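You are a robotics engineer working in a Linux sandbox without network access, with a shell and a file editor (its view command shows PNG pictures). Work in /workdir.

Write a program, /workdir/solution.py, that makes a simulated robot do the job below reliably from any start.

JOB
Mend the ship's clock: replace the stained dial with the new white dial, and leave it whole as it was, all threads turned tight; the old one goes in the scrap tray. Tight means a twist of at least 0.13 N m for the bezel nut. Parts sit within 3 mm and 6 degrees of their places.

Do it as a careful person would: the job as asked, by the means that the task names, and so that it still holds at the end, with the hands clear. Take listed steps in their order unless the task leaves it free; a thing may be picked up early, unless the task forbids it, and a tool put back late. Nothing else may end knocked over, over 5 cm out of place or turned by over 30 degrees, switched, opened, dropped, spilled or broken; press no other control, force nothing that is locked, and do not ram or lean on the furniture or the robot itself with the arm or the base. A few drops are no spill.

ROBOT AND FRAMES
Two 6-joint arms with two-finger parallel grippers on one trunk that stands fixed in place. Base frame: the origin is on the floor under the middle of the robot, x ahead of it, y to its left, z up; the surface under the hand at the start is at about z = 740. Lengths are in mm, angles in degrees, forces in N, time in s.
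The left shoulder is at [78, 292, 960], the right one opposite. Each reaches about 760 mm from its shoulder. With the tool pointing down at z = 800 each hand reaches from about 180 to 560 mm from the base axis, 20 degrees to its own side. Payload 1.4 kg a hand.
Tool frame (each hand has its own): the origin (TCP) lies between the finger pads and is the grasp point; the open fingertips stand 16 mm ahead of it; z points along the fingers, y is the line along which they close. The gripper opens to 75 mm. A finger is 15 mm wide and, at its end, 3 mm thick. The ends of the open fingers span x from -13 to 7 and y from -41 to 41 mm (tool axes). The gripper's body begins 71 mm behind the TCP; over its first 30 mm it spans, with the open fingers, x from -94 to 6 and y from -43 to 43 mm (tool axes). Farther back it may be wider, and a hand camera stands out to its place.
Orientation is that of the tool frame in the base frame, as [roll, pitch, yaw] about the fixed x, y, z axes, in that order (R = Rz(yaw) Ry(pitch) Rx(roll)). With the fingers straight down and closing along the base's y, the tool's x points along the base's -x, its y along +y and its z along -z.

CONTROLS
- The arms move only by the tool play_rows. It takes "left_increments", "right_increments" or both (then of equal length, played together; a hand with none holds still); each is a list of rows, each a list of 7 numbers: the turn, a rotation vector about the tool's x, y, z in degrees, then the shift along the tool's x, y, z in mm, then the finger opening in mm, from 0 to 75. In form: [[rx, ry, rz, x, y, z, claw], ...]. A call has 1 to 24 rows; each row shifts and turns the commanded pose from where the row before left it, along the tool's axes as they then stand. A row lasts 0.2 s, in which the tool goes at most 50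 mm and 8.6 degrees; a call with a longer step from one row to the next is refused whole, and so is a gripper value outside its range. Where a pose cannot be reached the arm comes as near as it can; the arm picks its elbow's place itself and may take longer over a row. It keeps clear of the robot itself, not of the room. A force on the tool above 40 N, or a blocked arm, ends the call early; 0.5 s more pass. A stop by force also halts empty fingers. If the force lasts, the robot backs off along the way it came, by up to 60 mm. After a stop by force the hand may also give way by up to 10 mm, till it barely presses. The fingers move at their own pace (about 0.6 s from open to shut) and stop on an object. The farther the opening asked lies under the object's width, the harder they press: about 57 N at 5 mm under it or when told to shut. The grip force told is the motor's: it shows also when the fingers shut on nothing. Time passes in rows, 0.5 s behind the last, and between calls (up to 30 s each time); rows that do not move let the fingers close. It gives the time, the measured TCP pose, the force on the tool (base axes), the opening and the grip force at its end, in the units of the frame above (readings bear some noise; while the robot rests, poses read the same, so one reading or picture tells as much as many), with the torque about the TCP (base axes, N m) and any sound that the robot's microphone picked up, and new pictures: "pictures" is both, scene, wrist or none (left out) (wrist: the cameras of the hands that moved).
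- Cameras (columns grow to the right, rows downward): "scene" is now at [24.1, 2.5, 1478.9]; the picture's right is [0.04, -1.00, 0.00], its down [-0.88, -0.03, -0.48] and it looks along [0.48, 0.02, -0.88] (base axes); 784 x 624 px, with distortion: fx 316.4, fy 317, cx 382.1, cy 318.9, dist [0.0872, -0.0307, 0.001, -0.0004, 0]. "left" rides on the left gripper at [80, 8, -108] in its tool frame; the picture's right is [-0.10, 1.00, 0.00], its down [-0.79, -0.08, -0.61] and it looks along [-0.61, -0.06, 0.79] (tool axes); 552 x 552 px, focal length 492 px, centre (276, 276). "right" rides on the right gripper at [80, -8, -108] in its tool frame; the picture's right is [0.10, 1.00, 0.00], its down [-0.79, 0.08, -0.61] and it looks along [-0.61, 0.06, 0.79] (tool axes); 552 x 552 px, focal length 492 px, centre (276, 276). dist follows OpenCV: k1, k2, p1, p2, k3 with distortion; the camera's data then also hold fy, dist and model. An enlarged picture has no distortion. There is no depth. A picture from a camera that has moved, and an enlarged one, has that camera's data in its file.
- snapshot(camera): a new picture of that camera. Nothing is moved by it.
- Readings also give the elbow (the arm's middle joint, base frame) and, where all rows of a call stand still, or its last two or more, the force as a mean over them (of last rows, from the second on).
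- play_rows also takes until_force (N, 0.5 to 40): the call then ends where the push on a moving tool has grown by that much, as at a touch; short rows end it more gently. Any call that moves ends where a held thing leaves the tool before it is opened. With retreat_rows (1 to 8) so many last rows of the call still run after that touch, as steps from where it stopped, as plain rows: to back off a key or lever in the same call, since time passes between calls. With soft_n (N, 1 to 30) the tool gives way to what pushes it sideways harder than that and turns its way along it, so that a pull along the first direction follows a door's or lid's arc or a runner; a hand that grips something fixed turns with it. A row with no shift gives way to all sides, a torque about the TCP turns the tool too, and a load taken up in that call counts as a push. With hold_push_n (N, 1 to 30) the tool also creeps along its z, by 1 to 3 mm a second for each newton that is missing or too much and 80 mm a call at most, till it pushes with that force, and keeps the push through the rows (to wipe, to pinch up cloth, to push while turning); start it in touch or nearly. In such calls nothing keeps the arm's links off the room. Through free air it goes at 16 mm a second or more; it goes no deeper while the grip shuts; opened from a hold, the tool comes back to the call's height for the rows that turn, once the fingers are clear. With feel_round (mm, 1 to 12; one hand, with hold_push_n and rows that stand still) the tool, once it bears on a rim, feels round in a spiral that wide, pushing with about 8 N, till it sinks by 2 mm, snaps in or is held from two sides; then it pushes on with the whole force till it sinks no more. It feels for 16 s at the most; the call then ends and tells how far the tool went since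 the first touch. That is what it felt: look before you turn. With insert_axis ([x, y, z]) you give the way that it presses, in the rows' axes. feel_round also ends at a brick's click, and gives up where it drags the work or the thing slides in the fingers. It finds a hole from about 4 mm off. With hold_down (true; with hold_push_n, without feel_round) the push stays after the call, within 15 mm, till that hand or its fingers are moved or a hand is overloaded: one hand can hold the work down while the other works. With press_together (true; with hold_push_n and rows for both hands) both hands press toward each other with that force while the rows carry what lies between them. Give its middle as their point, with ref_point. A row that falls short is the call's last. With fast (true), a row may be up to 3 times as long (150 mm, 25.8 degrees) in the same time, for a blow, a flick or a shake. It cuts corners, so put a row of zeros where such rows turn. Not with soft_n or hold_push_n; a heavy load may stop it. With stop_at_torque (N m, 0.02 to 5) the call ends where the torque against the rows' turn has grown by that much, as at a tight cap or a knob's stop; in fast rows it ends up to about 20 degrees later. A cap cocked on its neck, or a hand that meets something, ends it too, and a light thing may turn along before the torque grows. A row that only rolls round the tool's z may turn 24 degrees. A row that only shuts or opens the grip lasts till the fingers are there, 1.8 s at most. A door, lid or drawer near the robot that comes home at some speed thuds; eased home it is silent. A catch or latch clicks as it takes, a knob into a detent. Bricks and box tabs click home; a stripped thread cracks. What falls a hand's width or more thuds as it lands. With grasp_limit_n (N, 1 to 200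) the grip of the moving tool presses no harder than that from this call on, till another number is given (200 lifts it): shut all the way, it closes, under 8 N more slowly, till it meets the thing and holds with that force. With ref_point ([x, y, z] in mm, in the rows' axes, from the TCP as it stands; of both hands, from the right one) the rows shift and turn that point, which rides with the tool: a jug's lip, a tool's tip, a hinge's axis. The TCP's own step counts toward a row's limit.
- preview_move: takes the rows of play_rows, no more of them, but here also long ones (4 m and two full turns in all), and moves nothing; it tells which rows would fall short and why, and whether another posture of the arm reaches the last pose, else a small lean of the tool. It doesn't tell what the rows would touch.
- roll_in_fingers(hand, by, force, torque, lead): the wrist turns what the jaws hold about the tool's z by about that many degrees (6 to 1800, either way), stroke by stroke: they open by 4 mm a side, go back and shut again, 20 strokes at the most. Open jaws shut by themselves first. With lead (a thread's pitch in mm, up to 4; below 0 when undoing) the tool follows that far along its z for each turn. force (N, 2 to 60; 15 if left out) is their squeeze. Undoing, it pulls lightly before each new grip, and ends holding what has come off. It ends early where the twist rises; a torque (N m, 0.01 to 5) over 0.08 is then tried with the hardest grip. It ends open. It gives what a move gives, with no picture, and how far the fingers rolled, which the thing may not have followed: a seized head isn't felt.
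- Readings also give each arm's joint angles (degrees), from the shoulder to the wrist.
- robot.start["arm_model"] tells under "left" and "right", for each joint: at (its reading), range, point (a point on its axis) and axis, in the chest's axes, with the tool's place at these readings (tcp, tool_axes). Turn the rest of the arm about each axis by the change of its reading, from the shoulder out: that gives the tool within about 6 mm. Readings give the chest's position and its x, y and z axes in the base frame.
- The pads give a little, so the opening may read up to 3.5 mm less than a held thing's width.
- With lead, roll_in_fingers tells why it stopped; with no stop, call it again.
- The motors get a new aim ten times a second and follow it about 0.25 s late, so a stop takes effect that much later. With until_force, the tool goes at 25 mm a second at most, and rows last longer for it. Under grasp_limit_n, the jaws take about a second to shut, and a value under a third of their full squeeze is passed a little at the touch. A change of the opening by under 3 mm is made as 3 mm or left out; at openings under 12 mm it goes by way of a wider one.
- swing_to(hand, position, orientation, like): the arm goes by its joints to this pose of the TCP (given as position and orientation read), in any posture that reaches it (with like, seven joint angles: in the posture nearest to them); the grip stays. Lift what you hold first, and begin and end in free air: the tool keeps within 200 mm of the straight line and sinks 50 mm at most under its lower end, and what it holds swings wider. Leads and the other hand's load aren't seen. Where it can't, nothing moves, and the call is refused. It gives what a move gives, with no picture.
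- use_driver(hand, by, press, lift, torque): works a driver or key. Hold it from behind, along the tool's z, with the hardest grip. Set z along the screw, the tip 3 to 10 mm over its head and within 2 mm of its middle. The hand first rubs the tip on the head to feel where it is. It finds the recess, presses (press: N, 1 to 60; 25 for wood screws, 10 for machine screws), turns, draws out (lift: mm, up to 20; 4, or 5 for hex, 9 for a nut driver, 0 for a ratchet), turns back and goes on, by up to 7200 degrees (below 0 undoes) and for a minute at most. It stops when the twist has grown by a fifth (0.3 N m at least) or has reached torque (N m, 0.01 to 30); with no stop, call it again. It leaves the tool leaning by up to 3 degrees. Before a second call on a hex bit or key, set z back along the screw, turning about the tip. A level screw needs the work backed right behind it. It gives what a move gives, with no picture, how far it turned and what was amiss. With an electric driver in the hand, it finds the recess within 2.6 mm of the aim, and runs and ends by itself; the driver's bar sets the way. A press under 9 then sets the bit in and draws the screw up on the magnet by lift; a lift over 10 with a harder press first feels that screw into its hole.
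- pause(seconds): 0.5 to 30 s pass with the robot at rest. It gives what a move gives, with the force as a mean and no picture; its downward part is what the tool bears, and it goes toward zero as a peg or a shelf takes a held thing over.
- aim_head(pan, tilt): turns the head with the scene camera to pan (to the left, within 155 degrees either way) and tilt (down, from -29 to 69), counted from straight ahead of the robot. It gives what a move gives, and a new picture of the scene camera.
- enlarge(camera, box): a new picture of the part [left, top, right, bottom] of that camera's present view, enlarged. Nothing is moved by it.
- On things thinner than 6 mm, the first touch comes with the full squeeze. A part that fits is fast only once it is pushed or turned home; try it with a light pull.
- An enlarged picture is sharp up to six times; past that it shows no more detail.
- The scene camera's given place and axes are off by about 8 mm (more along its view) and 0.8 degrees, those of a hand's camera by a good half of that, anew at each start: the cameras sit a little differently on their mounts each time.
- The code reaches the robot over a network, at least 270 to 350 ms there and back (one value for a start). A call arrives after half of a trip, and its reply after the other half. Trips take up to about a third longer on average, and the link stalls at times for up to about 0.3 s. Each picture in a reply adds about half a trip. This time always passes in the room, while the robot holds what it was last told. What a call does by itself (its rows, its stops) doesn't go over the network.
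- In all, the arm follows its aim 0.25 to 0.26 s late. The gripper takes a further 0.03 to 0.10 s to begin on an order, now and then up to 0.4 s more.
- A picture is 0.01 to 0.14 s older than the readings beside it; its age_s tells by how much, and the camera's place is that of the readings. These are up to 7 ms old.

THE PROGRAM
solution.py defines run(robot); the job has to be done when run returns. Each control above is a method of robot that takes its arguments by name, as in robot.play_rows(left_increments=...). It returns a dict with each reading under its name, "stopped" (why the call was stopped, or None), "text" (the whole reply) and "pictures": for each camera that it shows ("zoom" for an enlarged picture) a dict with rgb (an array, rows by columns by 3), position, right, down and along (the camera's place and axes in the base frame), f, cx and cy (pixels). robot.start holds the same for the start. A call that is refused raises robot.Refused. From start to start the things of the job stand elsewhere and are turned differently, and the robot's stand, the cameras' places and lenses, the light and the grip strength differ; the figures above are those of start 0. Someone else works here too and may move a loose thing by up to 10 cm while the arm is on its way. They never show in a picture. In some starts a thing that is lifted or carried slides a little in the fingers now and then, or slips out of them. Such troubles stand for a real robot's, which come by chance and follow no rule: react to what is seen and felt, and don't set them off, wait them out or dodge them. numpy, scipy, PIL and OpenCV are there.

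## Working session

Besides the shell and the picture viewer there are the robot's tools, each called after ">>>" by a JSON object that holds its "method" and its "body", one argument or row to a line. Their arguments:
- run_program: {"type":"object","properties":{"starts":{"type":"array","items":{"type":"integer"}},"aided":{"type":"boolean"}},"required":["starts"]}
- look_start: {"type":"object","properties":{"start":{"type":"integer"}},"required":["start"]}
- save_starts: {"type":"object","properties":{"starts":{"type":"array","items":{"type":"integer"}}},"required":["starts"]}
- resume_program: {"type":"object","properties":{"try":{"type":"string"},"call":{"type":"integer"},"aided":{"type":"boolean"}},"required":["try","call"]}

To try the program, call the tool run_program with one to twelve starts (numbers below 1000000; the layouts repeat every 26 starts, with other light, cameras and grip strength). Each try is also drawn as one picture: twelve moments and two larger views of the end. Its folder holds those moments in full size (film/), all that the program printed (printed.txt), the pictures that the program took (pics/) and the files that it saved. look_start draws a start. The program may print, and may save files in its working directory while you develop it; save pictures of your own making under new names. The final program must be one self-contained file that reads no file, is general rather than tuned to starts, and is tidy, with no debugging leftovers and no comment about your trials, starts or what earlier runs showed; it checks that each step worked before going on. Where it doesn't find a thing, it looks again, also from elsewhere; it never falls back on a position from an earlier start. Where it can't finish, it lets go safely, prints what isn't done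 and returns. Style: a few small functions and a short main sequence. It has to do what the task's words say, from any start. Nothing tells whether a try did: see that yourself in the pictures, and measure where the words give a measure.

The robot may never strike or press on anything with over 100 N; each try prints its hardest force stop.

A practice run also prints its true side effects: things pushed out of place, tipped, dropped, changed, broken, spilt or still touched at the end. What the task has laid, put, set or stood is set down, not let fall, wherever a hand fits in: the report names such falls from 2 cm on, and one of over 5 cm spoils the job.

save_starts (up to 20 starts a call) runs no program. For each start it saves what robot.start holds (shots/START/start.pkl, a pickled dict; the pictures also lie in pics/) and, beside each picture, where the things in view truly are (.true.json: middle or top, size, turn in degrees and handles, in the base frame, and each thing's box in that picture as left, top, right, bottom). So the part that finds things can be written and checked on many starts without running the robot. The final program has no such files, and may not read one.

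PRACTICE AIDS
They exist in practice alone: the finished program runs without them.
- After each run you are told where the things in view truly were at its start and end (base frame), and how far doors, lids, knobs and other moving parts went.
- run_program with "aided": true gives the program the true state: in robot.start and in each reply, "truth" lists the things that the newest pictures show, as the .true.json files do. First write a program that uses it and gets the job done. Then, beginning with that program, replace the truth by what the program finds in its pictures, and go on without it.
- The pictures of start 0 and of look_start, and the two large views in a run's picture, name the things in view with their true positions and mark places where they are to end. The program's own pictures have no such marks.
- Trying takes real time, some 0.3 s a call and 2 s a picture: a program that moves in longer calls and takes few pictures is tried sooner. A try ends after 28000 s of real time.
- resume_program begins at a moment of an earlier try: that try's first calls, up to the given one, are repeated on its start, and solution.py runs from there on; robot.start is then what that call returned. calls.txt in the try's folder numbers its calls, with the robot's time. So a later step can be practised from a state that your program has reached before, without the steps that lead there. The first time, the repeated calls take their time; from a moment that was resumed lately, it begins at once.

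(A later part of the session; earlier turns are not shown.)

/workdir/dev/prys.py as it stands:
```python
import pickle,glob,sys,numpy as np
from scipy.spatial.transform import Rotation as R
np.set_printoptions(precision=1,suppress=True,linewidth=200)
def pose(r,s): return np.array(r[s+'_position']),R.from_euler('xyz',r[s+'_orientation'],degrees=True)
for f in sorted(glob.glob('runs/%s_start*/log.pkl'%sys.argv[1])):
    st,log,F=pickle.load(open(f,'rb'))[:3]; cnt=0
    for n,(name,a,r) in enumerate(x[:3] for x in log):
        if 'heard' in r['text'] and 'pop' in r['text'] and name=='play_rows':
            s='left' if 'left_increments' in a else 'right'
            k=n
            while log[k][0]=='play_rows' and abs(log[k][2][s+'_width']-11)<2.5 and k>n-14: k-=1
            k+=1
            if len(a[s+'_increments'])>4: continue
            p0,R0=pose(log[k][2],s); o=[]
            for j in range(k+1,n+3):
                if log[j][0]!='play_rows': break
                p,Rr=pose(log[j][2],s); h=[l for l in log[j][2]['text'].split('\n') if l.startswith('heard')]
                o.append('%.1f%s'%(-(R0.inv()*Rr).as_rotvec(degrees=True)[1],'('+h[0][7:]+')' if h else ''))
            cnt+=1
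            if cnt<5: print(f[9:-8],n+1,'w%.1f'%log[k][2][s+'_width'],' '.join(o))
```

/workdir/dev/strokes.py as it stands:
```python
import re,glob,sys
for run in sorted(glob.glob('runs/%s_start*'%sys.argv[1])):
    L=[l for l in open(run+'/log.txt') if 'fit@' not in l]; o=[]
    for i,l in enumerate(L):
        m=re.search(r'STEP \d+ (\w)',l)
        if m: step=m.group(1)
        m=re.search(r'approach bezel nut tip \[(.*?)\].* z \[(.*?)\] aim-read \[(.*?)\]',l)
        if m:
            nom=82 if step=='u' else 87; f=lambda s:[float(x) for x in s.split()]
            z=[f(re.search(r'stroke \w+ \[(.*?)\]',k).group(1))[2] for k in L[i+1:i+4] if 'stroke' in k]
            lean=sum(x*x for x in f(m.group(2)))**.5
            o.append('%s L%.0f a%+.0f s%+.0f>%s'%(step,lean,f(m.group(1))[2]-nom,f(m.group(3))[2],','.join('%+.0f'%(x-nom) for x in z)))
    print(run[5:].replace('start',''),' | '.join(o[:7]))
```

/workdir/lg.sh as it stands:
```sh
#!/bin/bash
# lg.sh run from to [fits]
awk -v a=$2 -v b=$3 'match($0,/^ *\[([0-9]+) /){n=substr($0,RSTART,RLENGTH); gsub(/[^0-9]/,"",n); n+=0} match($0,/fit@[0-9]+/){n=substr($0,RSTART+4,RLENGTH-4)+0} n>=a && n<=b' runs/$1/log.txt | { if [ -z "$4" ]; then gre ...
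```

>>> {"method": "run_program", "body": {
  "starts": [15,16,1,24,61,52,62,55,59,56,57,60],
  "aided": true
}}

```text
start 15: the program ran to its end; ended at 301 s after 111 calls; force stops 0; side effects: none; picture: runs/028_start15/film.png
truly, at the start (base frame, mm): clock case middle [321.0, 9.0, 783.0], turned -76.0 degrees; white dial middle [488.0, 315.0, 745.0], turned -94.0 degrees; glazed bezel middle [306.0, 6.0, 800.0], turned -76.0 degrees; hour hand middle [319.0, 18.0, 792.0], turned -76.0 degrees; minute hand middle [326.0, -4.0, 800.0], turned -76.0 degrees; bezel nut middle [365.0, -43.0, 822.0], turned -76.0 degrees; bezel nut middle [335.0, 76.0, 822.0], turned -76.0 degrees; bezel nut middle [247.0, -9.0, 822.0], turned -76.0 degrees; stained dial middle [317.0, 8.0, 789.0], turned -76.0 degrees; scrap tray top [430.0, -232.0, 744.0], turned -90.0 degrees; scrap tray middle [430.0, -232.0, 748.0], turned -90.0 degrees; ship clock leaflet middle [643.0, -110.0, 873.0], turned -93.0 degrees; red lock knob middle [288.0, 472.0, 746.0], turned -90.0 degrees; steel clamp nut middle [230.0, 472.0, 747.0], turned -90.0 degrees; rest saddle middle [367.0, 474.0, 759.0], turned -90.0 degrees
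truly, at the end (base frame, mm): clock case middle [321.0, 9.0, 783.0], turned -76.0 degrees; white dial middle [488.0, 315.0, 745.0], turned -94.0 degrees; glazed bezel middle [306.0, 5.0, 800.0], turned -76.0 degrees; hour hand middle [319.0, 17.0, 792.0], turned -76.0 degrees; minute hand middle [326.0, -5.0, 800.0], turned -76.0 degrees; bezel nut middle [388.0, -63.0, 750.0], turned 74.0 degrees; bezel nut middle [335.0, 76.0, 822.0], turned -76.0 degrees; bezel nut middle [246.0, -9.0, 822.0], turned -76.0 degrees; stained dial middle [317.0, 8.0, 789.0], turned -76.0 degrees; scrap tray top [430.0, -232.0, 744.0], turned -90.0 degrees; red lock knob middle [288.0, 472.0, 746.0], turned -90.0 degrees; steel clamp nut middle [230.0, 472.0, 747.0], turned -90.0 degrees; rest saddle middle [367.0, 474.0, 759.0], turned -90.0 degrees; tail runner middle [300.0, 582.0, 766.0], turned -90.0 degrees; scrap tray middle [430.0, -232.0, 748.0], turned -90.0 degrees; tailstock middle [458.0, 469.0, 780.0], turned -90.0 degrees
GAVE UP unscrew has failed for the bezel nut
calls 111 sim 300.5 real 924

start 16: the program ran to its end; ended at 1570 s after 638 calls; force stops 0; side effects: none; picture: runs/028_start16/film.png
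truly, at the start (base frame, mm): clock case middle [494.0, 72.0, 783.0], turned -94.0 degrees; white dial middle [504.0, 300.0, 745.0], turned -66.0 degrees; glazed bezel middle [479.0, 73.0, 800.0], turned -94.0 degrees; minute hand middle [495.0, 57.0, 800.0], turned -94.0 degrees; bezel nut middle [520.0, 8.0, 822.0], turned -94.0 degrees; bezel nut middle [528.0, 131.0, 822.0], turned -94.0 degrees; bezel nut middle [418.0, 77.0, 822.0], turned -94.0 degrees; stained dial middle [490.0, 72.0, 789.0], turned -94.0 degrees; steel clamp nut middle [330.0, 522.0, 747.0], turned -90.0 degrees; red lock knob middle [388.0, 522.0, 746.0], turned -90.0 degrees; scrap tray middle [530.0, -182.0, 748.0], turned -90.0 degrees; rest saddle middle [467.0, 524.0, 759.0], turned -90.0 degrees; tailstock middle [558.0, 519.0, 780.0], turned -90.0 degrees
truly, at the end (base frame, mm): clock case middle [494.0, 71.0, 783.0], turned -94.0 degrees; white dial middle [490.0, 71.0, 789.0], turned -94.0 degrees; glazed bezel middle [479.0, 72.0, 800.0], turned -94.0 degrees; hour hand middle [495.0, 80.0, 792.0], turned -94.0 degrees; minute hand middle [495.0, 56.0, 800.0], turned -93.0 degrees; bezel nut middle [520.0, 8.0, 822.0], turned -103.0 degrees; bezel nut middle [605.0, 111.0, 750.0], turned 153.0 degrees; bezel nut middle [333.0, 40.0, 746.0], turned 69.0 degrees; stained dial middle [526.0, -188.0, 749.0], turned -140.0 degrees; scrap tray top [530.0, -182.0, 744.0], turned -90.0 degrees; steel clamp nut middle [330.0, 522.0, 747.0], turned -90.0 degrees; red lock knob middle [388.0, 522.0, 746.0], turned -90.0 degrees; rest saddle middle [467.0, 524.0, 759.0], turned -90.0 degrees; tail runner middle [400.0, 632.0, 766.0], turned -90.0 degrees; scrap tray middle [530.0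, -182.0, 748.0], turned -90.0 degrees; tailstock middle [558.0, 519.0, 780.0], turned -90.0 degrees
GAVE UP screw_on has failed for the bezel nut
calls 638 sim 1569.8 real 5626

start 1: the program ran to its end; ended at 1825 s after 749 calls; force stops 0; side effects: none; picture: runs/028_start1/film.png
truly, at the start (base frame, mm): clock case middle [487.0, 65.0, 783.0], turned -110.0 degrees; white dial middle [491.0, 292.0, 745.0], turned -86.0 degrees; glazed bezel middle [472.0, 70.0, 800.0], turned -110.0 degrees; hour hand middle [490.0, 73.0, 792.0], turned -110.0 degrees; minute hand middle [484.0, 51.0, 800.0], turned -110.0 degrees; bezel nut middle [494.0, -3.0, 822.0], turned -110.0 degrees; bezel nut middle [536.0, 113.0, 822.0], turned -110.0 degrees; bezel nut middle [415.0, 91.0, 822.0], turned -110.0 degrees; stained dial middle [483.0, 66.0, 789.0], turned -110.0 degrees; scrap tray top [419.0, -141.0, 744.0], turned -83.0 degrees; steel clamp nut middle [280.0, 472.0, 747.0], turned -90.0 degrees; tail runner middle [350.0, 582.0, 766.0], turned -90.0 degrees; red lock knob middle [338.0, 472.0, 746.0], turned -90.0 degrees; rest saddle middle [417.0, 474.0, 759.0], turned -90.0 degrees; black drill chuck middle [278.0, 687.0, 766.0], turned 10.0 degrees; scrap tray middle [419.0, -141.0, 748.0], turned -83.0 degrees
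truly, at the end (base frame, mm): clock case middle [487.0, 65.0, 783.0], turned -110.0 degrees; white dial middle [484.0, 66.0, 789.0], turned -110.0 degrees; glazed bezel middle [472.0, 70.0, 800.0], turned -109.0 degrees; hour hand middle [490.0, 73.0, 792.0], turned -110.0 degrees; minute hand middle [485.0, 51.0, 800.0], turned -108.0 degrees; bezel nut middle [488.0, -38.0, 750.0], turned -126.0 degrees; bezel nut middle [474.0, 195.0, 746.0], turned -51.0 degrees; bezel nut middle [359.0, 72.0, 746.0], turned 28.0 degrees; stained dial middle [426.0, -143.0, 749.0], turned -112.0 degrees; scrap tray top [418.0, -141.0, 744.0], turned -82.0 degrees; steel clamp nut middle [280.0, 472.0, 747.0], turned -90.0 degrees; red lock knob middle [338.0, 472.0, 746.0], turned -90.0 degrees; rest saddle middle [417.0, 474.0, 759.0], turned -90.0 degrees; tail runner middle [350.0, 582.0, 766.0], turned -90.0 degrees; tailstock middle [508.0, 469.0, 780.0], turned -90.0 degrees; scrap tray middle [418.0, -141.0, 748.0], turned -82.0 degrees
GAVE UP screw_on has failed for the bezel nut
calls 749 sim 1824.9 real 6488

start 24: the program ran to its end; ended at 1405 s after 550 calls; force stops 0; side effects: none; picture: runs/028_start24/film.png
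truly, at the start (base frame, mm): clock case middle [351.0, 113.0, 783.0], turned -103.0 degrees; white dial middle [275.0, 308.0, 745.0], turned 41.0 degrees; glazed bezel middle [336.0, 116.0, 800.0], turned -103.0 degrees; hour hand middle [353.0, 121.0, 792.0], turned -103.0 degrees; minute hand middle [350.0, 98.0, 800.0], turned -103.0 degrees; bezel nut middle [367.0, 46.0, 822.0], turned -103.0 degrees; bezel nut middle [394.0, 166.0, 822.0], turned -103.0 degrees; bezel nut middle [276.0, 130.0, 822.0], turned -103.0 degrees; stained dial middle [347.0, 114.0, 789.0], turned -103.0 degrees; scrap tray top [574.0, 34.0, 744.0], turned -45.0 degrees; ship clock leaflet middle [486.0, 424.0, 873.0], turned -34.0 degrees; scrap tray middle [574.0, 34.0, 748.0], turned -45.0 degrees; tailstock middle [98.0, 549.0, 780.0], turned -45.0 degrees; rest saddle middle [30.0, 488.0, 759.0], turned -45.0 degrees
truly, at the end (base frame, mm): clock case middle [351.0, 113.0, 783.0], turned -103.0 degrees; white dial middle [348.0, 114.0, 789.0], turned -103.0 degrees; glazed bezel middle [336.0, 116.0, 800.0], turned -103.0 degrees; hour hand middle [353.0, 121.0, 792.0], turned -103.0 degrees; minute hand middle [350.0, 98.0, 800.0], turned -102.0 degrees; bezel nut middle [367.0, 46.0, 822.0], turned 4.0 degrees; bezel nut middle [394.0, 166.0, 822.0], turned 48.0 degrees; bezel nut middle [276.0, 129.0, 822.0], turned 55.0 degrees; stained dial middle [574.0, 40.0, 749.0], turned -114.0 degrees; scrap tray top [574.0, 34.0, 744.0], turned -45.0 degrees; ship clock leaflet middle [486.0, 424.0, 873.0], turned -34.0 degrees; tailstock middle [98.0, 549.0, 780.0], turned -45.0 degrees; rest saddle middle [30.0, 488.0, 759.0], turned -45.0 degrees
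ALL DONE
calls 550 sim 1404.5 real 5007

start 61: the program ran to its end; ended at 1773 s after 622 calls; force stops 2, the hardest at 41 N; side effects: none; picture: runs/028_start61/film.png
truly, at the start (base frame, mm): clock case middle [407.0, 48.0, 783.0], turned -48.0 degrees; white dial middle [389.0, 374.0, 745.0], turned 149.0 degrees; glazed bezel middle [395.0, 38.0, 800.0], turned -48.0 degrees; hour hand middle [401.0, 54.0, 792.0], turned -48.0 degrees; minute hand middle [418.0, 38.0, 800.0], turned -48.0 degrees; bezel nut middle [470.0, 22.0, 822.0], turned -48.0 degrees; bezel nut middle [388.0, 114.0, 822.0], turned -48.0 degrees; bezel nut middle [350.0, -3.0, 822.0], turned -48.0 degrees; stained dial middle [404.0, 45.0, 789.0], turned -48.0 degrees; scrap tray top [430.0, -182.0, 744.0], turned -90.0 degrees; scrap tray middle [430.0, -182.0, 748.0], turned -90.0 degrees; ship clock leaflet middle [693.0, -6.0, 873.0], turned -97.0 degrees
truly, at the end (base frame, mm): clock case middle [374.0, 211.0, 783.0], turned 43.0 degrees; white dial middle [377.0, 209.0, 789.0], turned 44.0 degrees; glazed bezel middle [349.0, 255.0, 832.0], turned -90.0 degrees; hour hand middle [368.0, 205.0, 792.0], turned 42.0 degrees; minute hand middle [384.0, 223.0, 800.0], turned 43.0 degrees; bezel nut middle [324.0, -48.0, 746.0], turned 72.0 degrees; bezel nut middle [287.0, 85.0, 746.0], turned 85.0 degrees; bezel nut middle [296.0, -13.0, 746.0], turned -165.0 degrees; stained dial middle [435.0, -178.0, 749.0], turned -34.0 degrees; scrap tray top [430.0, -182.0, 744.0], turned -90.0 degrees; red lock knob middle [288.0, 522.0, 746.0], turned -90.0 degrees; steel clamp nut middle [230.0, 522.0, 747.0], turned -90.0 degrees; rest saddle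 middle [367.0, 524.0, 759.0], turned -90.0 degrees; tailstock middle [458.0, 519.0, 780.0], turned -90.0 degrees; tail runner middle [300.0, 632.0, 766.0], turned -90.0 degrees; scrap tray middle [430.0, -182.0, 748.0], turned -90.0 degrees
GAVE UP install has failed for the bezel
calls 622 sim 1773.1 real 6521

start 52: the program ran to its end; ended at 1283 s after 520 calls; force stops 0; side effects: none; picture: runs/028_start52/film.png
truly, at the start (base frame, mm): clock case middle [380.0, 77.0, 783.0], turned -106.0 degrees; white dial middle [629.0, 258.0, 745.0], turned -102.0 degrees; glazed bezel middle [365.0, 82.0, 800.0], turned -106.0 degrees; hour hand middle [382.0, 86.0, 792.0], turned -106.0 degrees; minute hand middle [377.0, 63.0, 800.0], turned -106.0 degrees; bezel nut middle [391.0, 10.0, 822.0], turned -106.0 degrees; bezel nut middle [426.0, 128.0, 822.0], turned -106.0 degrees; bezel nut middle [306.0, 99.0, 822.0], turned -106.0 degrees; stained dial middle [376.0, 78.0, 789.0], turned -106.0 degrees; scrap tray middle [480.0, -232.0, 748.0], turned -90.0 degrees; steel clamp nut middle [280.0, 472.0, 747.0], turned -90.0 degrees; red lock knob middle [338.0, 472.0, 746.0], turned -90.0 degrees; ship clock leaflet middle [719.0, -111.0, 873.0], turned -101.0 degrees; rest saddle middle [416.0, 474.0, 759.0], turned -90.0 degrees
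truly, at the end (base frame, mm): clock case middle [379.0, 78.0, 783.0], turned -106.0 degrees; white dial middle [376.0, 79.0, 789.0], turned -106.0 degrees; glazed bezel middle [365.0, 82.0, 800.0], turned -106.0 degrees; hour hand middle [382.0, 86.0, 792.0], turned -106.0 degrees; minute hand middle [377.0, 64.0, 800.0], turned -106.0 degrees; bezel nut middle [391.0, 11.0, 822.0], turned 58.0 degrees; bezel nut middle [425.0, 129.0, 822.0], turned 58.0 degrees; bezel nut middle [306.0, 99.0, 822.0], turned 51.0 degrees; stained dial middle [484.0, -229.0, 749.0], turned 153.0 degrees; scrap tray top [480.0, -232.0, 744.0], turned -90.0 degrees; steel clamp nut middle [280.0, 472.0, 747.0], turned -90.0 degrees; red lock knob middle [338.0, 472.0, 746.0], turned -90.0 degrees; rest saddle middle [416.0, 474.0, 759.0], turned -90.0 degrees; tail runner middle [350.0, 582.0, 766.0], turned -90.0 degrees; scrap tray middle [480.0, -232.0, 748.0], turned -90.0 degrees; tailstock middle [508.0, 469.0, 780.0], turned -90.0 degrees
ALL DONE
calls 520 sim 1283.3 real 4709

start 62: the program ran to its end; ended at 1379 s after 530 calls; force stops 0; side effects: none; picture: runs/028_start62/film.png
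truly, at the start (base frame, mm): clock case middle [367.0, 73.0, 783.0], turned -91.0 degrees; white dial middle [581.0, 212.0, 745.0], turned -98.0 degrees; glazed bezel middle [352.0, 73.0, 800.0], turned -91.0 degrees; hour hand middle [367.0, 82.0, 792.0], turned -91.0 degrees; minute hand middle [369.0, 58.0, 800.0], turned -91.0 degrees; bezel nut middle [396.0, 11.0, 822.0], turned -91.0 degrees; bezel nut middle [398.0, 134.0, 822.0], turned -91.0 degrees; bezel nut middle [290.0, 74.0, 822.0], turned -91.0 degrees; stained dial middle [363.0, 73.0, 789.0], turned -91.0 degrees; scrap tray top [480.0, -232.0, 744.0], turned -90.0 degrees; scrap tray middle [480.0, -232.0, 748.0], turned -90.0 degrees; red lock knob middle [338.0, 472.0, 746.0], turned -90.0 degrees; steel clamp nut middle [280.0, 472.0, 747.0], turned -90.0 degrees; rest saddle middle [417.0, 474.0, 759.0], turned -90.0 degrees; tailstock middle [508.0, 469.0, 780.0], turned -90.0 degrees; ship clock leaflet middle [710.0, -96.0, 873.0], turned -99.0 degrees
truly, at the end (base frame, mm): clock case middle [367.0, 73.0, 783.0], turned -91.0 degrees; white dial middle [363.0, 74.0, 789.0], turned -92.0 degrees; glazed bezel middle [352.0, 74.0, 800.0], turned -91.0 degrees; hour hand middle [367.0, 82.0, 792.0], turned -92.0 degrees; minute hand middle [369.0, 59.0, 800.0], turned -91.0 degrees; bezel nut middle [395.0, 11.0, 822.0], turned 40.0 degrees; bezel nut middle [398.0, 134.0, 822.0], turned 72.0 degrees; bezel nut middle [290.0, 75.0, 822.0], turned 68.0 degrees; stained dial middle [481.0, -235.0, 749.0], turned -74.0 degrees; scrap tray top [480.0, -232.0, 744.0], turned -90.0 degrees; steel clamp nut middle [280.0, 472.0, 747.0], turned -90.0 degrees; red lock knob middle [338.0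, 472.0, 746.0], turned -90.0 degrees; rest saddle middle [417.0, 474.0, 759.0], turned -90.0 degrees; tail runner middle [350.0, 582.0, 766.0], turned -90.0 degrees; tailstock middle [508.0, 469.0, 780.0], turned -90.0 degrees; scrap tray middle [480.0, -232.0, 748.0], turned -90.0 degrees
ALL DONE
calls 530 sim 1379.0 real 4981

start 55: the program ran to its end; ended at 1606 s after 613 calls; force stops 0; side effects: none; picture: runs/028_start55/film.png
truly, at the start (base frame, mm): clock case middle [390.0, 44.0, 783.0], turned -43.0 degrees; white dial middle [395.0, 244.0, 745.0], turned 92.0 degrees; glazed bezel middle [380.0, 33.0, 800.0], turned -43.0 degrees; hour hand middle [384.0, 50.0, 792.0], turned -43.0 degrees; minute hand middle [402.0, 36.0, 800.0], turned -43.0 degrees; bezel nut middle [456.0, 24.0, 822.0], turned -43.0 degrees; bezel nut middle [366.0, 108.0, 822.0], turned -43.0 degrees; bezel nut middle [338.0, -12.0, 822.0], turned -43.0 degrees; stained dial middle [388.0, 41.0, 789.0], turned -43.0 degrees; scrap tray top [530.0, -182.0, 744.0], turned -90.0 degrees; scrap tray middle [530.0, -182.0, 748.0], turned -90.0 degrees
truly, at the end (base frame, mm): clock case middle [390.0, 44.0, 783.0], turned -42.0 degrees; white dial middle [388.0, 41.0, 789.0], turned -43.0 degrees; glazed bezel middle [380.0, 33.0, 800.0], turned -42.0 degrees; hour hand middle [384.0, 50.0, 792.0], turned -42.0 degrees; minute hand middle [402.0, 36.0, 800.0], turned -42.0 degrees; bezel nut middle [456.0, 25.0, 822.0], turned 78.0 degrees; bezel nut middle [365.0, 107.0, 822.0], turned 136.0 degrees; bezel nut middle [339.0, -13.0, 822.0], turned 97.0 degrees; stained dial middle [539.0, -183.0, 749.0], turned -88.0 degrees; scrap tray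 top [530.0, -182.0, 744.0], turned -90.0 degrees; steel clamp nut middle [330.0, 522.0, 747.0], turned -90.0 degrees; rest saddle middle [467.0, 524.0, 759.0], turned -90.0 degrees; scrap tray middle [530.0, -182.0, 748.0], turned -90.0 degrees; tailstock middle [558.0, 519.0, 780.0], turned -90.0 degrees; step chuck middle [400.0, 747.0, 766.0], turned -90.0 degrees
ALL DONE
calls 613 sim 1606.0 real 6005

start 59: the program ran to its end; ended at 1360 s after 503 calls; force stops 0; side effects: none; picture: runs/028_start59/film.png
truly, at the start (base frame, mm): clock case middle [362.0, -40.0, 783.0], turned -114.0 degrees; white dial middle [446.0, 158.0, 745.0], turned -66.0 degrees; glazed bezel middle [348.0, -33.0, 800.0], turned -114.0 degrees; hour hand middle [365.0, -32.0, 792.0], turned -114.0 degrees; minute hand middle [358.0, -54.0, 800.0], turned -114.0 degrees; bezel nut middle [364.0, -108.0, 822.0], turned -114.0 degrees; bezel nut middle [414.0, 4.0, 822.0], turned -114.0 degrees; bezel nut middle [292.0, -8.0, 822.0], turned -114.0 degrees; stained dial middle [358.0, -38.0, 789.0], turned -114.0 degrees; scrap tray top [430.0, -232.0, 744.0], turned -90.0 degrees; scrap tray middle [430.0, -232.0, 748.0], turned -90.0 degrees; ship clock leaflet middle [648.0, 69.0, 873.0], turned -87.0 degrees
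truly, at the end (base frame, mm): clock case middle [362.0, -39.0, 783.0], turned -113.0 degrees; white dial middle [359.0, -38.0, 789.0], turned -113.0 degrees; glazed bezel middle [348.0, -33.0, 800.0], turned -113.0 degrees; hour hand middle [365.0, -31.0, 792.0], turned -112.0 degrees; minute hand middle [358.0, -53.0, 800.0], turned -113.0 degrees; bezel nut middle [365.0, -107.0, 822.0], turned -9.0 degrees; bezel nut middle [413.0, 6.0, 822.0], turned 120.0 degrees; bezel nut middle [211.0, -122.0, 746.0], turned -34.0 degrees; stained dial middle [434.0, -233.0, 749.0], turned -148.0 degrees; scrap tray top [430.0, -232.0, 744.0], turned -90.0 degrees; red lock knob middle [288.0, 472.0, 746.0], turned -90.0 degrees; steel clamp nut middle [230.0, 472.0, 747.0], turned -90.0 degrees; rest saddle middle [367.0, 474.0, 759.0], turned -90.0 degrees; tail runner middle [300.0, 582.0, 766.0], turned -90.0 degrees; tailstock middle [458.0, 469.0, 780.0], turned -90.0 degrees; scrap tray middle [430.0, -232.0, 748.0], turned -90.0 degrees
GAVE UP screw_on has failed for the bezel nut
calls 503 sim 1359.8 real 4661

start 56: the program ran to its end; ended at 1320 s after 537 calls; force stops 0; side effects: none; picture: runs/028_start56/film.png
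truly, at the start (base frame, mm): clock case middle [324.0, -9.0, 783.0], turned -130.0 degrees; white dial middle [431.0, 179.0, 745.0], turned -179.0 degrees; glazed bezel middle [313.0, 0.0, 800.0], turned -130.0 degrees; hour hand middle [330.0, -3.0, 792.0], turned -130.0 degrees; minute hand middle [317.0, -22.0, 800.0], turned -130.0 degrees; bezel nut middle [308.0, -76.0, 822.0], turned -130.0 degrees; bezel nut middle [387.0, 18.0, 822.0], turned -130.0 degrees; bezel nut middle [266.0, 40.0, 822.0], turned -130.0 degrees; stained dial middle [322.0, -7.0, 789.0], turned -130.0 degrees; scrap tray top [480.0, -232.0, 744.0], turned -90.0 degrees; scrap tray middle [480.0, -232.0, 748.0], turned -90.0 degrees; steel clamp nut middle [280.0, 472.0, 747.0], turned -90.0 degrees; red lock knob middle [338.0, 472.0, 746.0], turned -90.0 degrees; rest saddle middle [417.0, 474.0, 759.0], turned -90.0 degrees
truly, at the end (base frame, mm): clock case middle [325.0, -10.0, 783.0], turned -130.0 degrees; white dial middle [322.0, -7.0, 789.0], turned -130.0 degrees; glazed bezel middle [313.0, 0.0, 800.0], turned -130.0 degrees; hour hand middle [330.0, -3.0, 792.0], turned -129.0 degrees; minute hand middle [317.0, -22.0, 800.0], turned -130.0 degrees; bezel nut middle [308.0, -76.0, 822.0], turned 1.0 degrees; bezel nut middle [387.0, 18.0, 822.0], turned 4.0 degrees; bezel nut middle [266.0, 40.0, 822.0], turned 21.0 degrees; stained dial middle [483.0, -232.0, 749.0], turned -155.0 degrees; scrap tray top [480.0, -232.0, 744.0], turned -90.0 degrees; steel clamp nut middle [280.0, 472.0, 747.0], turned -90.0 degrees; red lock knob middle [338.0, 472.0, 746.0], turned -90.0 degrees; rest saddle middle [417.0, 474.0, 759.0], turned -90.0 degrees; tail runner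 middle [350.0, 582.0, 766.0], turned -90.0 degrees; tailstock middle [508.0, 469.0, 780.0], turned -90.0 degrees; scrap tray middle [480.0, -232.0, 748.0], turned -90.0 degrees
ALL DONE
calls 537 sim 1320.1 real 4854

start 57: the program ran to its end; ended at 1423 s after 553 calls; force stops 0; side effects: none; picture: runs/028_start57/film.png
truly, at the start (base frame, mm): clock case middle [368.0, -29.0, 783.0], turned -115.0 degrees; white dial middle [368.0, 195.0, 745.0], turned 9.0 degrees; glazed bezel middle [354.0, -22.0, 800.0], turned -115.0 degrees; hour hand middle [371.0, -21.0, 792.0], turned -115.0 degrees; minute hand middle [364.0, -43.0, 800.0], turned -115.0 degrees; bezel nut middle [369.0, -97.0, 822.0], turned -115.0 degrees; bezel nut middle [421.0, 15.0, 822.0], turned -115.0 degrees; bezel nut middle [298.0, 3.0, 822.0], turned -115.0 degrees; stained dial middle [365.0, -27.0, 789.0], turned -115.0 degrees; scrap tray top [430.0, -232.0, 744.0], turned -90.0 degrees; scrap tray middle [430.0, -232.0, 748.0], turned -90.0 degrees; ship clock leaflet middle [663.0, 76.0, 873.0], turned -89.0 degrees; red lock knob middle [288.0, 472.0, 746.0], turned -90.0 degrees; rest saddle middle [367.0, 474.0, 759.0], turned -90.0 degrees; steel clamp nut middle [230.0, 472.0, 747.0], turned -90.0 degrees
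truly, at the end (base frame, mm): clock case middle [368.0, -29.0, 783.0], turned -115.0 degrees; white dial middle [365.0, -27.0, 789.0], turned -115.0 degrees; glazed bezel middle [355.0, -22.0, 800.0], turned -115.0 degrees; hour hand middle [371.0, -21.0, 792.0], turned -115.0 degrees; minute hand middle [364.0, -43.0, 800.0], turned -114.0 degrees; bezel nut middle [370.0, -97.0, 822.0], turned -24.0 degrees; bezel nut middle [421.0, 15.0, 822.0], turned 42.0 degrees; bezel nut middle [298.0, 3.0, 822.0], turned 33.0 degrees; stained dial middle [426.0, -238.0, 749.0], turned -144.0 degrees; scrap tray top [430.0, -232.0, 744.0], turned -90.0 degrees; red lock knob middle [288.0, 472.0, 746.0], turned -90.0 degrees; steel clamp nut middle [230.0, 472.0, 747.0], turned -90.0 degrees; rest saddle middle [367.0, 474.0, 759.0], turned -90.0 degrees; tail runner middle [300.0, 582.0, 766.0], turned -90.0 degrees; tailstock middle [458.0, 469.0, 780.0], turned -90.0 degrees; scrap tray middle [430.0, -232.0, 748.0], turned -90.0 degrees
ALL DONE
calls 553 sim 1422.6 real 5183

start 60: the program ran to its end; ended at 1359 s after 548 calls; force stops 0; side effects: none; picture: runs/028_start60/film.png
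truly, at the start (base frame, mm): clock case middle [373.0, 98.0, 783.0], turned -56.0 degrees; white dial middle [345.0, 285.0, 745.0], turned 19.0 degrees; glazed bezel middle [360.0, 89.0, 800.0], turned -56.0 degrees; hour hand middle [368.0, 105.0, 792.0], turned -56.0 degrees; minute hand middle [382.0, 87.0, 800.0], turned -56.0 degrees; bezel nut middle [432.0, 63.0, 822.0], turned -56.0 degrees; bezel nut middle [364.0, 165.0, 822.0], turned -56.0 degrees; bezel nut middle [309.0, 55.0, 822.0], turned -56.0 degrees; stained dial middle [370.0, 96.0, 789.0], turned -56.0 degrees; scrap tray top [430.0, -182.0, 744.0], turned -90.0 degrees; scrap tray middle [430.0, -182.0, 748.0], turned -90.0 degrees; ship clock leaflet middle [655.0, 151.0, 873.0], turned -78.0 degrees
truly, at the end (base frame, mm): clock case middle [373.0, 97.0, 783.0], turned -55.0 degrees; white dial middle [370.0, 95.0, 789.0], turned -56.0 degrees; glazed bezel middle [360.0, 89.0, 800.0], turned -56.0 degrees; hour hand middle [368.0, 104.0, 792.0], turned -55.0 degrees; minute hand middle [383.0, 86.0, 800.0], turned -55.0 degrees; bezel nut middle [433.0, 64.0, 822.0], turned 107.0 degrees; bezel nut middle [362.0, 165.0, 822.0], turned 109.0 degrees; bezel nut middle [310.0, 54.0, 822.0], turned 95.0 degrees; stained dial middle [434.0, -184.0, 749.0], turned -142.0 degrees; scrap tray top [430.0, -182.0, 744.0], turned -90.0 degrees; red lock knob middle [288.0, 522.0, 746.0], turned -90.0 degrees; steel clamp nut middle [230.0, 522.0, 747.0], turned -90.0 degrees; rest saddle middle [367.0, 524.0, 759.0], turned -90.0 degrees; tailstock middle [458.0, 519.0, 780.0], turned -90.0 degrees; tail runner middle [300.0, 632.0, 766.0], turned -90.0 degrees; scrap tray middle [430.0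, -182.0, 748.0], turned -90.0 degrees
ALL DONE
calls 548 sim 1359.3 real 4983
```

```bash
cd /workdir; for r in runs/028_*/; do echo "== $r"; grep -E "^[a-z_]+: |GAVE|DROPPED" $r/log.txt | cut -c1-110 | uniq -c; done; python dev/prys.py 028; python dev/strokes.py 028; python dev/moved.py 028 | cut -c1-200
```

```text
== runs/028_start1/
      1 install: the minute hand does not sit right
      1 install: stopped in row 7 (left hand): the held thing left the tool; the commanded pose is now the measured on
      1 screw_on: the bezel nut does not sit right
      1 screw_on: the bezel nut is not in its place
      1 screw_on: no grip serves for the bezel nut
      1 screw_on: the bezel nut is not in the fingers
      3 screw_on: no grip serves for the bezel nut
      1 [748 1818s 6477r] GAVE UP screw_on has failed for the bezel nut
== runs/028_start15/
      1 unscrew: the bezel nut is not in the fingers
      6 unscrew: the bezel nut is not in its place
      1 [109 293s 912r] GAVE UP unscrew has failed for the bezel nut
== runs/028_start16/
      1 unscrew: stopped in row 6 (left hand): the held thing left the tool; the commanded pose is now the measured on
      1 take_off: the minute hand does not come up
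      1 screw_on: the bezel nut does not sit right
      6 screw_on: no grip serves for the bezel nut
      1 [637 1563s 5614r] GAVE UP screw_on has failed for the bezel nut
== runs/028_start24/
== runs/028_start52/
== runs/028_start55/
      1 install: the clock is not in its place
== runs/028_start56/
      1 screw_on: the bezel nut is not in its place
== runs/028_start57/
== runs/028_start59/
      1 screw_on: the bezel nut is not in its place
      6 screw_on: no grip serves for the bezel nut
      1 [502 1340s 4637r] GAVE UP screw_on has failed for the bezel nut
== runs/028_start60/
      1 screw_on: a nut is not down on the bezel
== runs/028_start61/
      1 take_off: stopped in row 6 (left hand): the held thing left the tool; the commanded pose is now the measured o
      1 install: stopped in row 9 (left hand): the held thing left the tool; the commanded pose is now the measured on
      1 install: stopped in row 4 (left hand): the force on the tool passed its limit at 40 N (the readings are from a
      1 install: the bezel is not in the fingers
      1 install: the fingers have missed the bezel
      1 install: the bezel does not come up
      1 install: the bezel does not go home
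      1 install: a pose was out of reach
      1 [621 1770s 6516r] GAVE UP install has failed for the bezel
== runs/028_start62/
start1 142 w11.2 0.3 1.8(pop) 4.2 4.3
start1 172 w11.2 0.0 0.6 2.2(pop) 4.9 4.6
start1 383 w11.2 0.2 1.3 3.4(pop) 5.6 6.0
start16 151 w10.7 0.3 2.2(pop) 3.8 6.0
start16 216 w11.3 -0.3 0.5(pop) 3.0 4.4
start24 126 w10.9 -0.0 1.7(pop) 3.8 6.1
start24 156 w10.9 0.0 1.9(pop) 3.5 5.4
start52 127 w10.4 0.3 2.4(pop) 4.5 4.5
start52 156 w10.9 0.1 2.7(pop) 4.3 4.6
start55 129 w11.2 -0.1 1.0(pop) 3.4 5.3
start55 160 w11.5 0.4 2.8(pop) 5.0 5.0
start56 129 w11.0 0.0 2.2(pop) 4.0 6.4
start56 161 w11.4 -0.0 1.9(pop) 3.9 6.1
start57 130 w10.7 -0.2 1.5(pop) 3.5 5.8
start57 161 w11.1 0.0 2.2(pop) 4.1 4.0
start59 131 w10.4 0.3 2.9(pop) 5.0 4.9
start59 161 w11.4 -0.0 1.9(pop) 4.2 4.2
start60 127 w11.1 -0.0 1.6(pop) 3.5 5.8
start60 157 w11.0 -0.2 1.0(pop) 3.0 5.1
start61 133 w11.4 0.0 1.7(pop) 3.7 5.8
start61 163 w11.0 -0.1 1.4(pop) 3.5 5.1
start62 126 w11.1 -0.0 2.2(pop) 4.3 4.4
start62 155 w11.1 0.0 1.9(pop) 3.9 6.1
028_1 u L24 a-1 s+0>+5,+3,+3 | u L19 a+2 s-2>+5,+4,+2 | u L0 a-1 s-3>-1,-1,+1
028_15 u L0 a-0 s-3>-2,-1,+0
028_16 u L30 a+2 s-2>+4,+5,+5 | u L11 a+0 s-2>+2,+2,+4 | u L11 a+9 s-2>+7 | u L0 a-0 s-2>-2,+1,+1 | s L25 a+3 s-2>+2,+1,-1
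028_24 u L0 a-1 s-3>-2,+1,+1 | u L0 a+0 s-4>-1,+2,+2 | u L0 a-0 s-3>+2,+2,+1 | s L0 a-1 s-3>-1,-1,-3 | s L1 a+1 s-0>-1,-1,-3 | s L1 a-0 s-2>-1,-1,-1
028_52 u L1 a+0 s-4>-2,+0,-0 | u L1 a+2 s-4>-2,+0,+1 | u L0 a+0 s-2>+1,+1,+1 | s L0 a-1 s-2>-2,-2,-3 | s L1 a-0 s-2>-2,-3,-3 | s L1 a+0 s-2>-1,-1,-1
028_55 u L6 a+3 s-1>-2,+1,+2 | u L0 a-1 s-2>+0,-0,+1 | u L0 a+1 s-3>-3,+1,+0 | s L5 a-1 s-0>-3,-2,-3 | s L0 a+0 s-3>-2,-3,-3 | s L0 a-0 s+3>-4,-2,-2
028_56 u L0 a-0 s-3>-0,+1,+2 | u L0 a-1 s-3>-2,-0,+1 | u L0 a+1 s-2>-0,+0,+1 | s L0 a-1 s+0>-2,-1,-1 | s L2 a+0 s+0>-4,-3,-3 | s L0 a-0 s-2>-1,-1,-2
028_57 u L0 a-0 s-3>-0,+0,+2 | u L0 a+2 s-3>-3,-1,+1 | u L0 a+0 s-3>-1,+1,+1 | s L1 a-1 s-1>-1,-1,-2 | s L1 a-5 s+2>-5,-4,-5 | s L1 a+0 s-2>-2,-2,-1
028_59 u L0 a-2 s-1>+1,+1,+1 | u L0 a+2 s-5>-3,-0,-0 | u L0 a+0 s-3>-1,-1,+1 | s L0 a-0 s-4>-0,-2,-2 | s L1 a+0 s-3>-1,-2,-0
028_60 u L0 a+2 s-3>-3,-1,+1 | u L0 a-0 s-2>+1,-0,+1 | u L0 a+1 s-3>-1,+1,+1 | s L1 a+1 s-4>-2,-3,-3 | s L0 a+0 s-2>-1,-2,-2 | s L0 a-3 s-2>-5,-5 | s L1 a+2 s-5>-2,-1,-3
028_61 u L10 a+0 s+0>+3,+4,+5 | u L0 a+0 s-5>+0,-1,+2 | u L0 a+0 s-1>-2,+1,+2
028_62 u L0 a+1 s-5>-3,-1,+1 | u L0 a+1 s-4>-1,+0,+2 | u L0 a+0 s-4>+1,+0,+1 | s L2 a-0 s-4>-3,+0,-4 | s L0 a-0 s-1>-1,-3,-3 | s L0 a-0 s-2>-1,-1,-2
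028_start1 116 bezel nut new place [359.  72. 746.] [(116, 'take_off bezel')] [[395.0, -9.0, 746.0], [474.0, 195.0, 746.0]]
028_start16 124 bezel nut new place [333.  40. 746.] [(124, 'take_off bezel')] [[383.0, 12.0, 746.0], [370.0, 77.0, 746.0]]
028_start24 100 bezel nut new place [314.  -9. 746.] [(100, 'take_off bezel')] [[382.0, -10.0, 746.0], [494.0, 159.0, 746.0]]
028_start52 101 bezel nut new place [288.  -6. 746.] [(101, 'take_off bezel')] [[331.0, -38.0, 746.0], [345.0, 203.0, 746.0]]
028_start55 102 bezel nut new place [329. -69. 746.] [(102, 'take_off bezel')] [[456.0, 158.0, 746.0], [350.0, 157.0, 746.0]]
028_start56 101 bezel nut new place [294. 120. 746.] [(101, 'take_off bezel')] [[417.0, -96.0, 746.0], [431.0, 76.0, 746.0]]
028_start56 416 bezel nut new place [380.  89. 746.] [(413, 'screw_on bezel nut')] [[417.0, -96.0, 746.0], [431.0, 76.0, 746.0], [294.0, 120.0, 746.0]]
028_start57 102 bezel nut new place [451. 119. 746.] [(102, 'take_off bezel')] [[325.0, -146.0, 746.0], [429.0, 79.0, 746.0]]
028_start59 104 bezel nut new place [ 273. -121.  746.] [(104, 'take_off bezel')] [[318.0, -153.0, 746.0], [432.0, 58.0, 746.0]]
028_start59 469 bezel nut new place [ 211. -122.  746.] [(466, 'screw_on bezel nut')] [[318.0, -153.0, 746.0], [432.0, 58.0, 746.0], [273.0, -121.0, 746.0]]
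028_start60 101 bezel nut new place [316. 198. 746.] [(101, 'take_off bezel')] [[479.0, 190.0, 746.0], [430.0, 236.0, 746.0]]
028_start61 103 bezel nut new place [296. -13. 746.] [(103, 'take_off bezel')] [[324.0, -48.0, 746.0], [287.0, 85.0, 746.0]]
028_start61 581-588 clock case [406.  46. 783.] -> [374. 211. 783.] d=168 turn 93 [(321, 'install bezel')]
028_start62 100 bezel nut new place [294. -69. 746.] [(100, 'take_off bezel')] [[336.0, -48.0, 746.0], [285.0, -21.0, 746.0]]
```

```bash
cd /workdir; W=190 ./lg.sh 028_start15 34 66 1 | cut -c1-190; echo; grep -n "bezel nut does not sit" -B22 -A3 runs/028_start16/log.txt | grep -v fit@ | cut -c1-60 | head -3; grep -E "SEEK bezel nut" runs/028_start{16,1,59}/log.txt | cut -c1-200 | head -24
```

```text
 fit@36 q=0.91 n=433 [-0.03 0.02 -0.03 0.04 0.06 -0.08 -0.02 -0.09 0. ]
 fit@41 q=0.91 n=421 [-0.11 0. -0.05 0.05 0.08 -0.08 0.04 -0.04 -0.15]
[44] comes_off bezel nut -> False tip [372.89 -50.46 96.87] head -209.3 z [-0.32 -0.33] aim-read [0.84 1.25 -7.11] F [1.0, 0.4, -1.1] w 18.2 60.0
[47] comes_off bezel nut -> True rel[-0.39 -1.36 10.12 0.19 0.1 0.6 ] h=10.1 tip [373.91 -49.93 97.6 ] head -209.4 z [-0.1 0. ] aim-read [-0.05 0.77 4.73] F [0.1, 0.3, -1.4] w 0.0 42.3
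[48] lift rows 5 [0.07 -1.93 27.02 0.04 -0.03 0.74] h=27.0 F [0.0, -0.1, -0.1]
[48] lift bezel nut rel[0.07 -1.93 27.02 0.04 -0.03 0.74] h=27.0 tip [373.46 -50.48 114.5 ] head -209.3 z [-0.22 -0.16] aim-read [0.46 0.48 5.03] F [0.0, -0.1, -0.1] w 0.0 42.3
 fit@49 q=0.23 n=49 [-0.04 0.68 4.5 0. -0.66 0.11]
 fit@49 q=0.32 n=113 [0. 7.44 -6.13 -6.48 8.69 15.38]
unscrew: the bezel nut is not in the fingers
 fit@53 q=0.99 n=108 [0.1 4.05 6.7 -0.03 0.14 0.06]
 fit@54 q=0.89 n=1373 [0.18 0.08 0.01 -0.01 -0.04 0.06 -0.06 0.09 -0.08]
 fit@56 q=0.90 n=240 [-0.01 -0.02 0.02 0.22 0.23 0.03 -0.17 -0.17 0.09]
 fit@57 q=0.29 n=123 [0. -0.15 0.31 -3.68 -0.09 -0.05]
[57] gauge bezel nut -> None tip [373.04 -52.92 145.97] head -48.2 z [3.62 -4.5 ] aim-read [-0.24 3.37 -7.72] F [-2.65, 2.56, -0.55] w 75.0 0.0
 fit@60 q=0.50 n=123 [0. 29.92 -15.07 -0.88 0.04 -0.01]
 fit@60 q=0.61 n=159 [-157.32 -4.51 53.43 0.1 0.55 0.64]
 fit@60 q=0.95 n=153 [-31.11 34.37 -19.7 4.78 -0.46 -1.43]
 fit@60 q=0.41 n=176 [-0. 32.07 -13.9 1.36 -0.61 1.19]
 fit@60 q=0.32 n=123 [0.01 -25. -25.29 -4.48 -2.31 0.51]
 fit@60 q=0.54 n=151 [-139.01 -27.56 21.1 0.93 1.05 0.14]
 fit@60 q=0.60 n=159 [118.82 -16.9 -5.1 -3.2 -0.45 -0.4 ]
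 fit@60 q=0.36 n=176 [0.01 -3.83 -35.14 -5.71 -1.42 4.28]
[60] visit bezel nut -> True
[60] SEEK bezel nut [405.78 -68.53 754.68] yaw -108 tilt 91 ASTRAY [('bezel nut', [388, -63, 750], 74, 90), ('bezel nut', [335, 76, 822], -76, 0), ('bezel nut', [246, -9, 822], -76, 0)]
 fit@62 q=0.48 n=148 [-1.53 -10.11 -5.73 -0.01 -0.08 -0.22]
unscrew: the bezel nut is not in its place
 fit@66 q=0.99 n=108 [0.11 4.04 7.18 -0.02 0.15 0.04]

534-[563 1408s 5098r] guide bezel nut rel[  -0.38   -0.48   
538-[566 1415s 5129r] guide bezel nut rel[   0.73    1.6    
539-[566 1415s 5129r] hover bezel nut rel[   0.73    1.6    
runs/028_start16/log.txt:[78 244s 929r] SEEK bezel nut [530.79 130.6  821.  ] yaw -94 tilt 0 home [('bezel nut', [383, 12, 746], -49, 0), ('bezel nut', [528, 131, 827], -84, 0), ('bezel nut', [418, 77
runs/028_start16/log.txt:[587 1463s 5367r] SEEK bezel nut [551.73 121.57 749.91] yaw -20 tilt 90 ASTRAY [('bezel nut', [520, 8, 822], -103, 0), ('bezel nut', [605, 111, 750], 153, 90), ('bezel nut', [
runs/028_start16/log.txt:[606 1498s 5452r] SEEK bezel nut [548.11 123.66 750.25] yaw -22 tilt 90 ASTRAY [('bezel nut', [520, 8, 822], -103, 0), ('bezel nut', [605, 111, 750], 153, 90), ('bezel nut', [
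runs/028_start16/log.txt:[620 1525s 5522r] SEEK bezel nut [607.72 106.16 753.14] yaw 155 tilt 86 ASTRAY [('bezel nut', [520, 8, 822], -103, 0), ('bezel nut', [605, 111, 750], 153, 90), ('bezel nut', [
runs/028_start16/log.txt:[622 1530s 5533r] SEEK bezel nut [606.89 104.27 752.35] yaw 153 tilt 89 ASTRAY [('bezel nut', [520, 8, 822], -103, 0), ('bezel nut', [605, 111, 750], 153, 90), ('bezel nut', [
runs/028_start16/log.txt:[635 1558s 5600r] SEEK bezel nut [606.38 101.66 752.49] yaw 152 tilt 90 ASTRAY [('bezel nut', [520, 8, 822], -103, 0), ('bezel nut', [605, 111, 750], 153, 90), ('bezel nut', [
runs/028_start16/log.txt:[637 1563s 5612r] SEEK bezel nut [606.47 101.77 752.53] yaw 152 tilt 90 ASTRAY [('bezel nut', [520, 8, 822], -103, 0), ('bezel nut', [605, 111, 750], 153, 90), ('bezel nut', [
runs/028_start1/log.txt:[694 1698s 6173r] SEEK bezel nut [488.52 -49.82 756.86] yaw 35 tilt 87 ASTRAY [('bezel nut', [490, -45, 750], -144, 90), ('bezel nut', [474, 195, 746], -51, 0), ('bezel nut', [
runs/028_start1/log.txt:[714 1745s 6270r] SEEK bezel nut [489.47 -48.71 753.5 ] yaw 34 tilt 87 ASTRAY [('bezel nut', [490, -45, 750], -144, 90), ('bezel nut', [474, 195, 746], -51, 0), ('bezel nut', [
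runs/028_start1/log.txt:[716 1749s 6281r] SEEK bezel nut [487.93 -49.17 755.99] yaw 35 tilt 86 ASTRAY [('bezel nut', [490, -45, 750], -144, 90), ('bezel nut', [474, 195, 746], -51, 0), ('bezel nut', [
runs/028_start1/log.txt:[729 1774s 6374r] SEEK bezel nut [486.16 -41.15 750.89] yaw 53 tilt 90 ASTRAY [('bezel nut', [488, -38, 750], -126, 90), ('bezel nut', [474, 195, 746], -51, 0), ('bezel nut', [
runs/028_start1/log.txt:[746 1813s 6464r] SEEK bezel nut [487.05 -43.33 752.32] yaw 52 tilt 89 ASTRAY [('bezel nut', [488, -38, 750], -126, 90), ('bezel nut', [474, 195, 746], -51, 0), ('bezel nut', [
runs/028_start1/log.txt:[748 1818s 6476r] SEEK bezel nut [487.42 -42.23 750.5 ] yaw 53 tilt 89 ASTRAY [('bezel nut', [488, -38, 750], -126, 90), ('bezel nut', [474, 195, 746], -51, 0), ('bezel nut', [
runs/028_start59/log.txt:[478 1214s 4332r] SEEK bezel nut [ 205.99 -119.13  743.05] yaw 35 tilt 0  [('bezel nut', [365, -107, 822], -9, 0), ('bezel nut', [413, 6, 822], 120, 0), ('bezel nut', [211, -1
runs/028_start59/log.txt:[487 1247s 4405r] SEEK bezel nut [ 209.7  -119.37  743.37] yaw 35 tilt 0  [('bezel nut', [365, -107, 822], -9, 0), ('bezel nut', [413, 6, 822], 120, 0), ('bezel nut', [211, -1
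runs/028_start59/log.txt:[489 1267s 4453r] SEEK bezel nut [ 209.91 -119.47  743.69] yaw 35 tilt 0  [('bezel nut', [365, -107, 822], -9, 0), ('bezel nut', [413, 6, 822], 120, 0), ('bezel nut', [211, -1
runs/028_start59/log.txt:[491 1287s 4499r] SEEK bezel nut [ 209.64 -119.63  743.52] yaw 35 tilt 0  [('bezel nut', [365, -107, 822], -9, 0), ('bezel nut', [413, 6, 822], 120, 0), ('bezel nut', [211, -1
runs/028_start59/log.txt:[500 1320s 4573r] SEEK bezel nut [ 209.39 -119.8   743.47] yaw 35 tilt 0  [('bezel nut', [365, -107, 822], -9, 0), ('bezel nut', [413, 6, 822], 120, 0), ('bezel nut', [211, -1
runs/028_start59/log.txt:[502 1340s 4620r] SEEK bezel nut [ 209.7  -119.7   743.09] yaw 35 tilt 0  [('bezel nut', [365, -107, 822], -9, 0), ('bezel nut', [413, 6, 822], 120, 0), ('bezel nut', [211, -1
```

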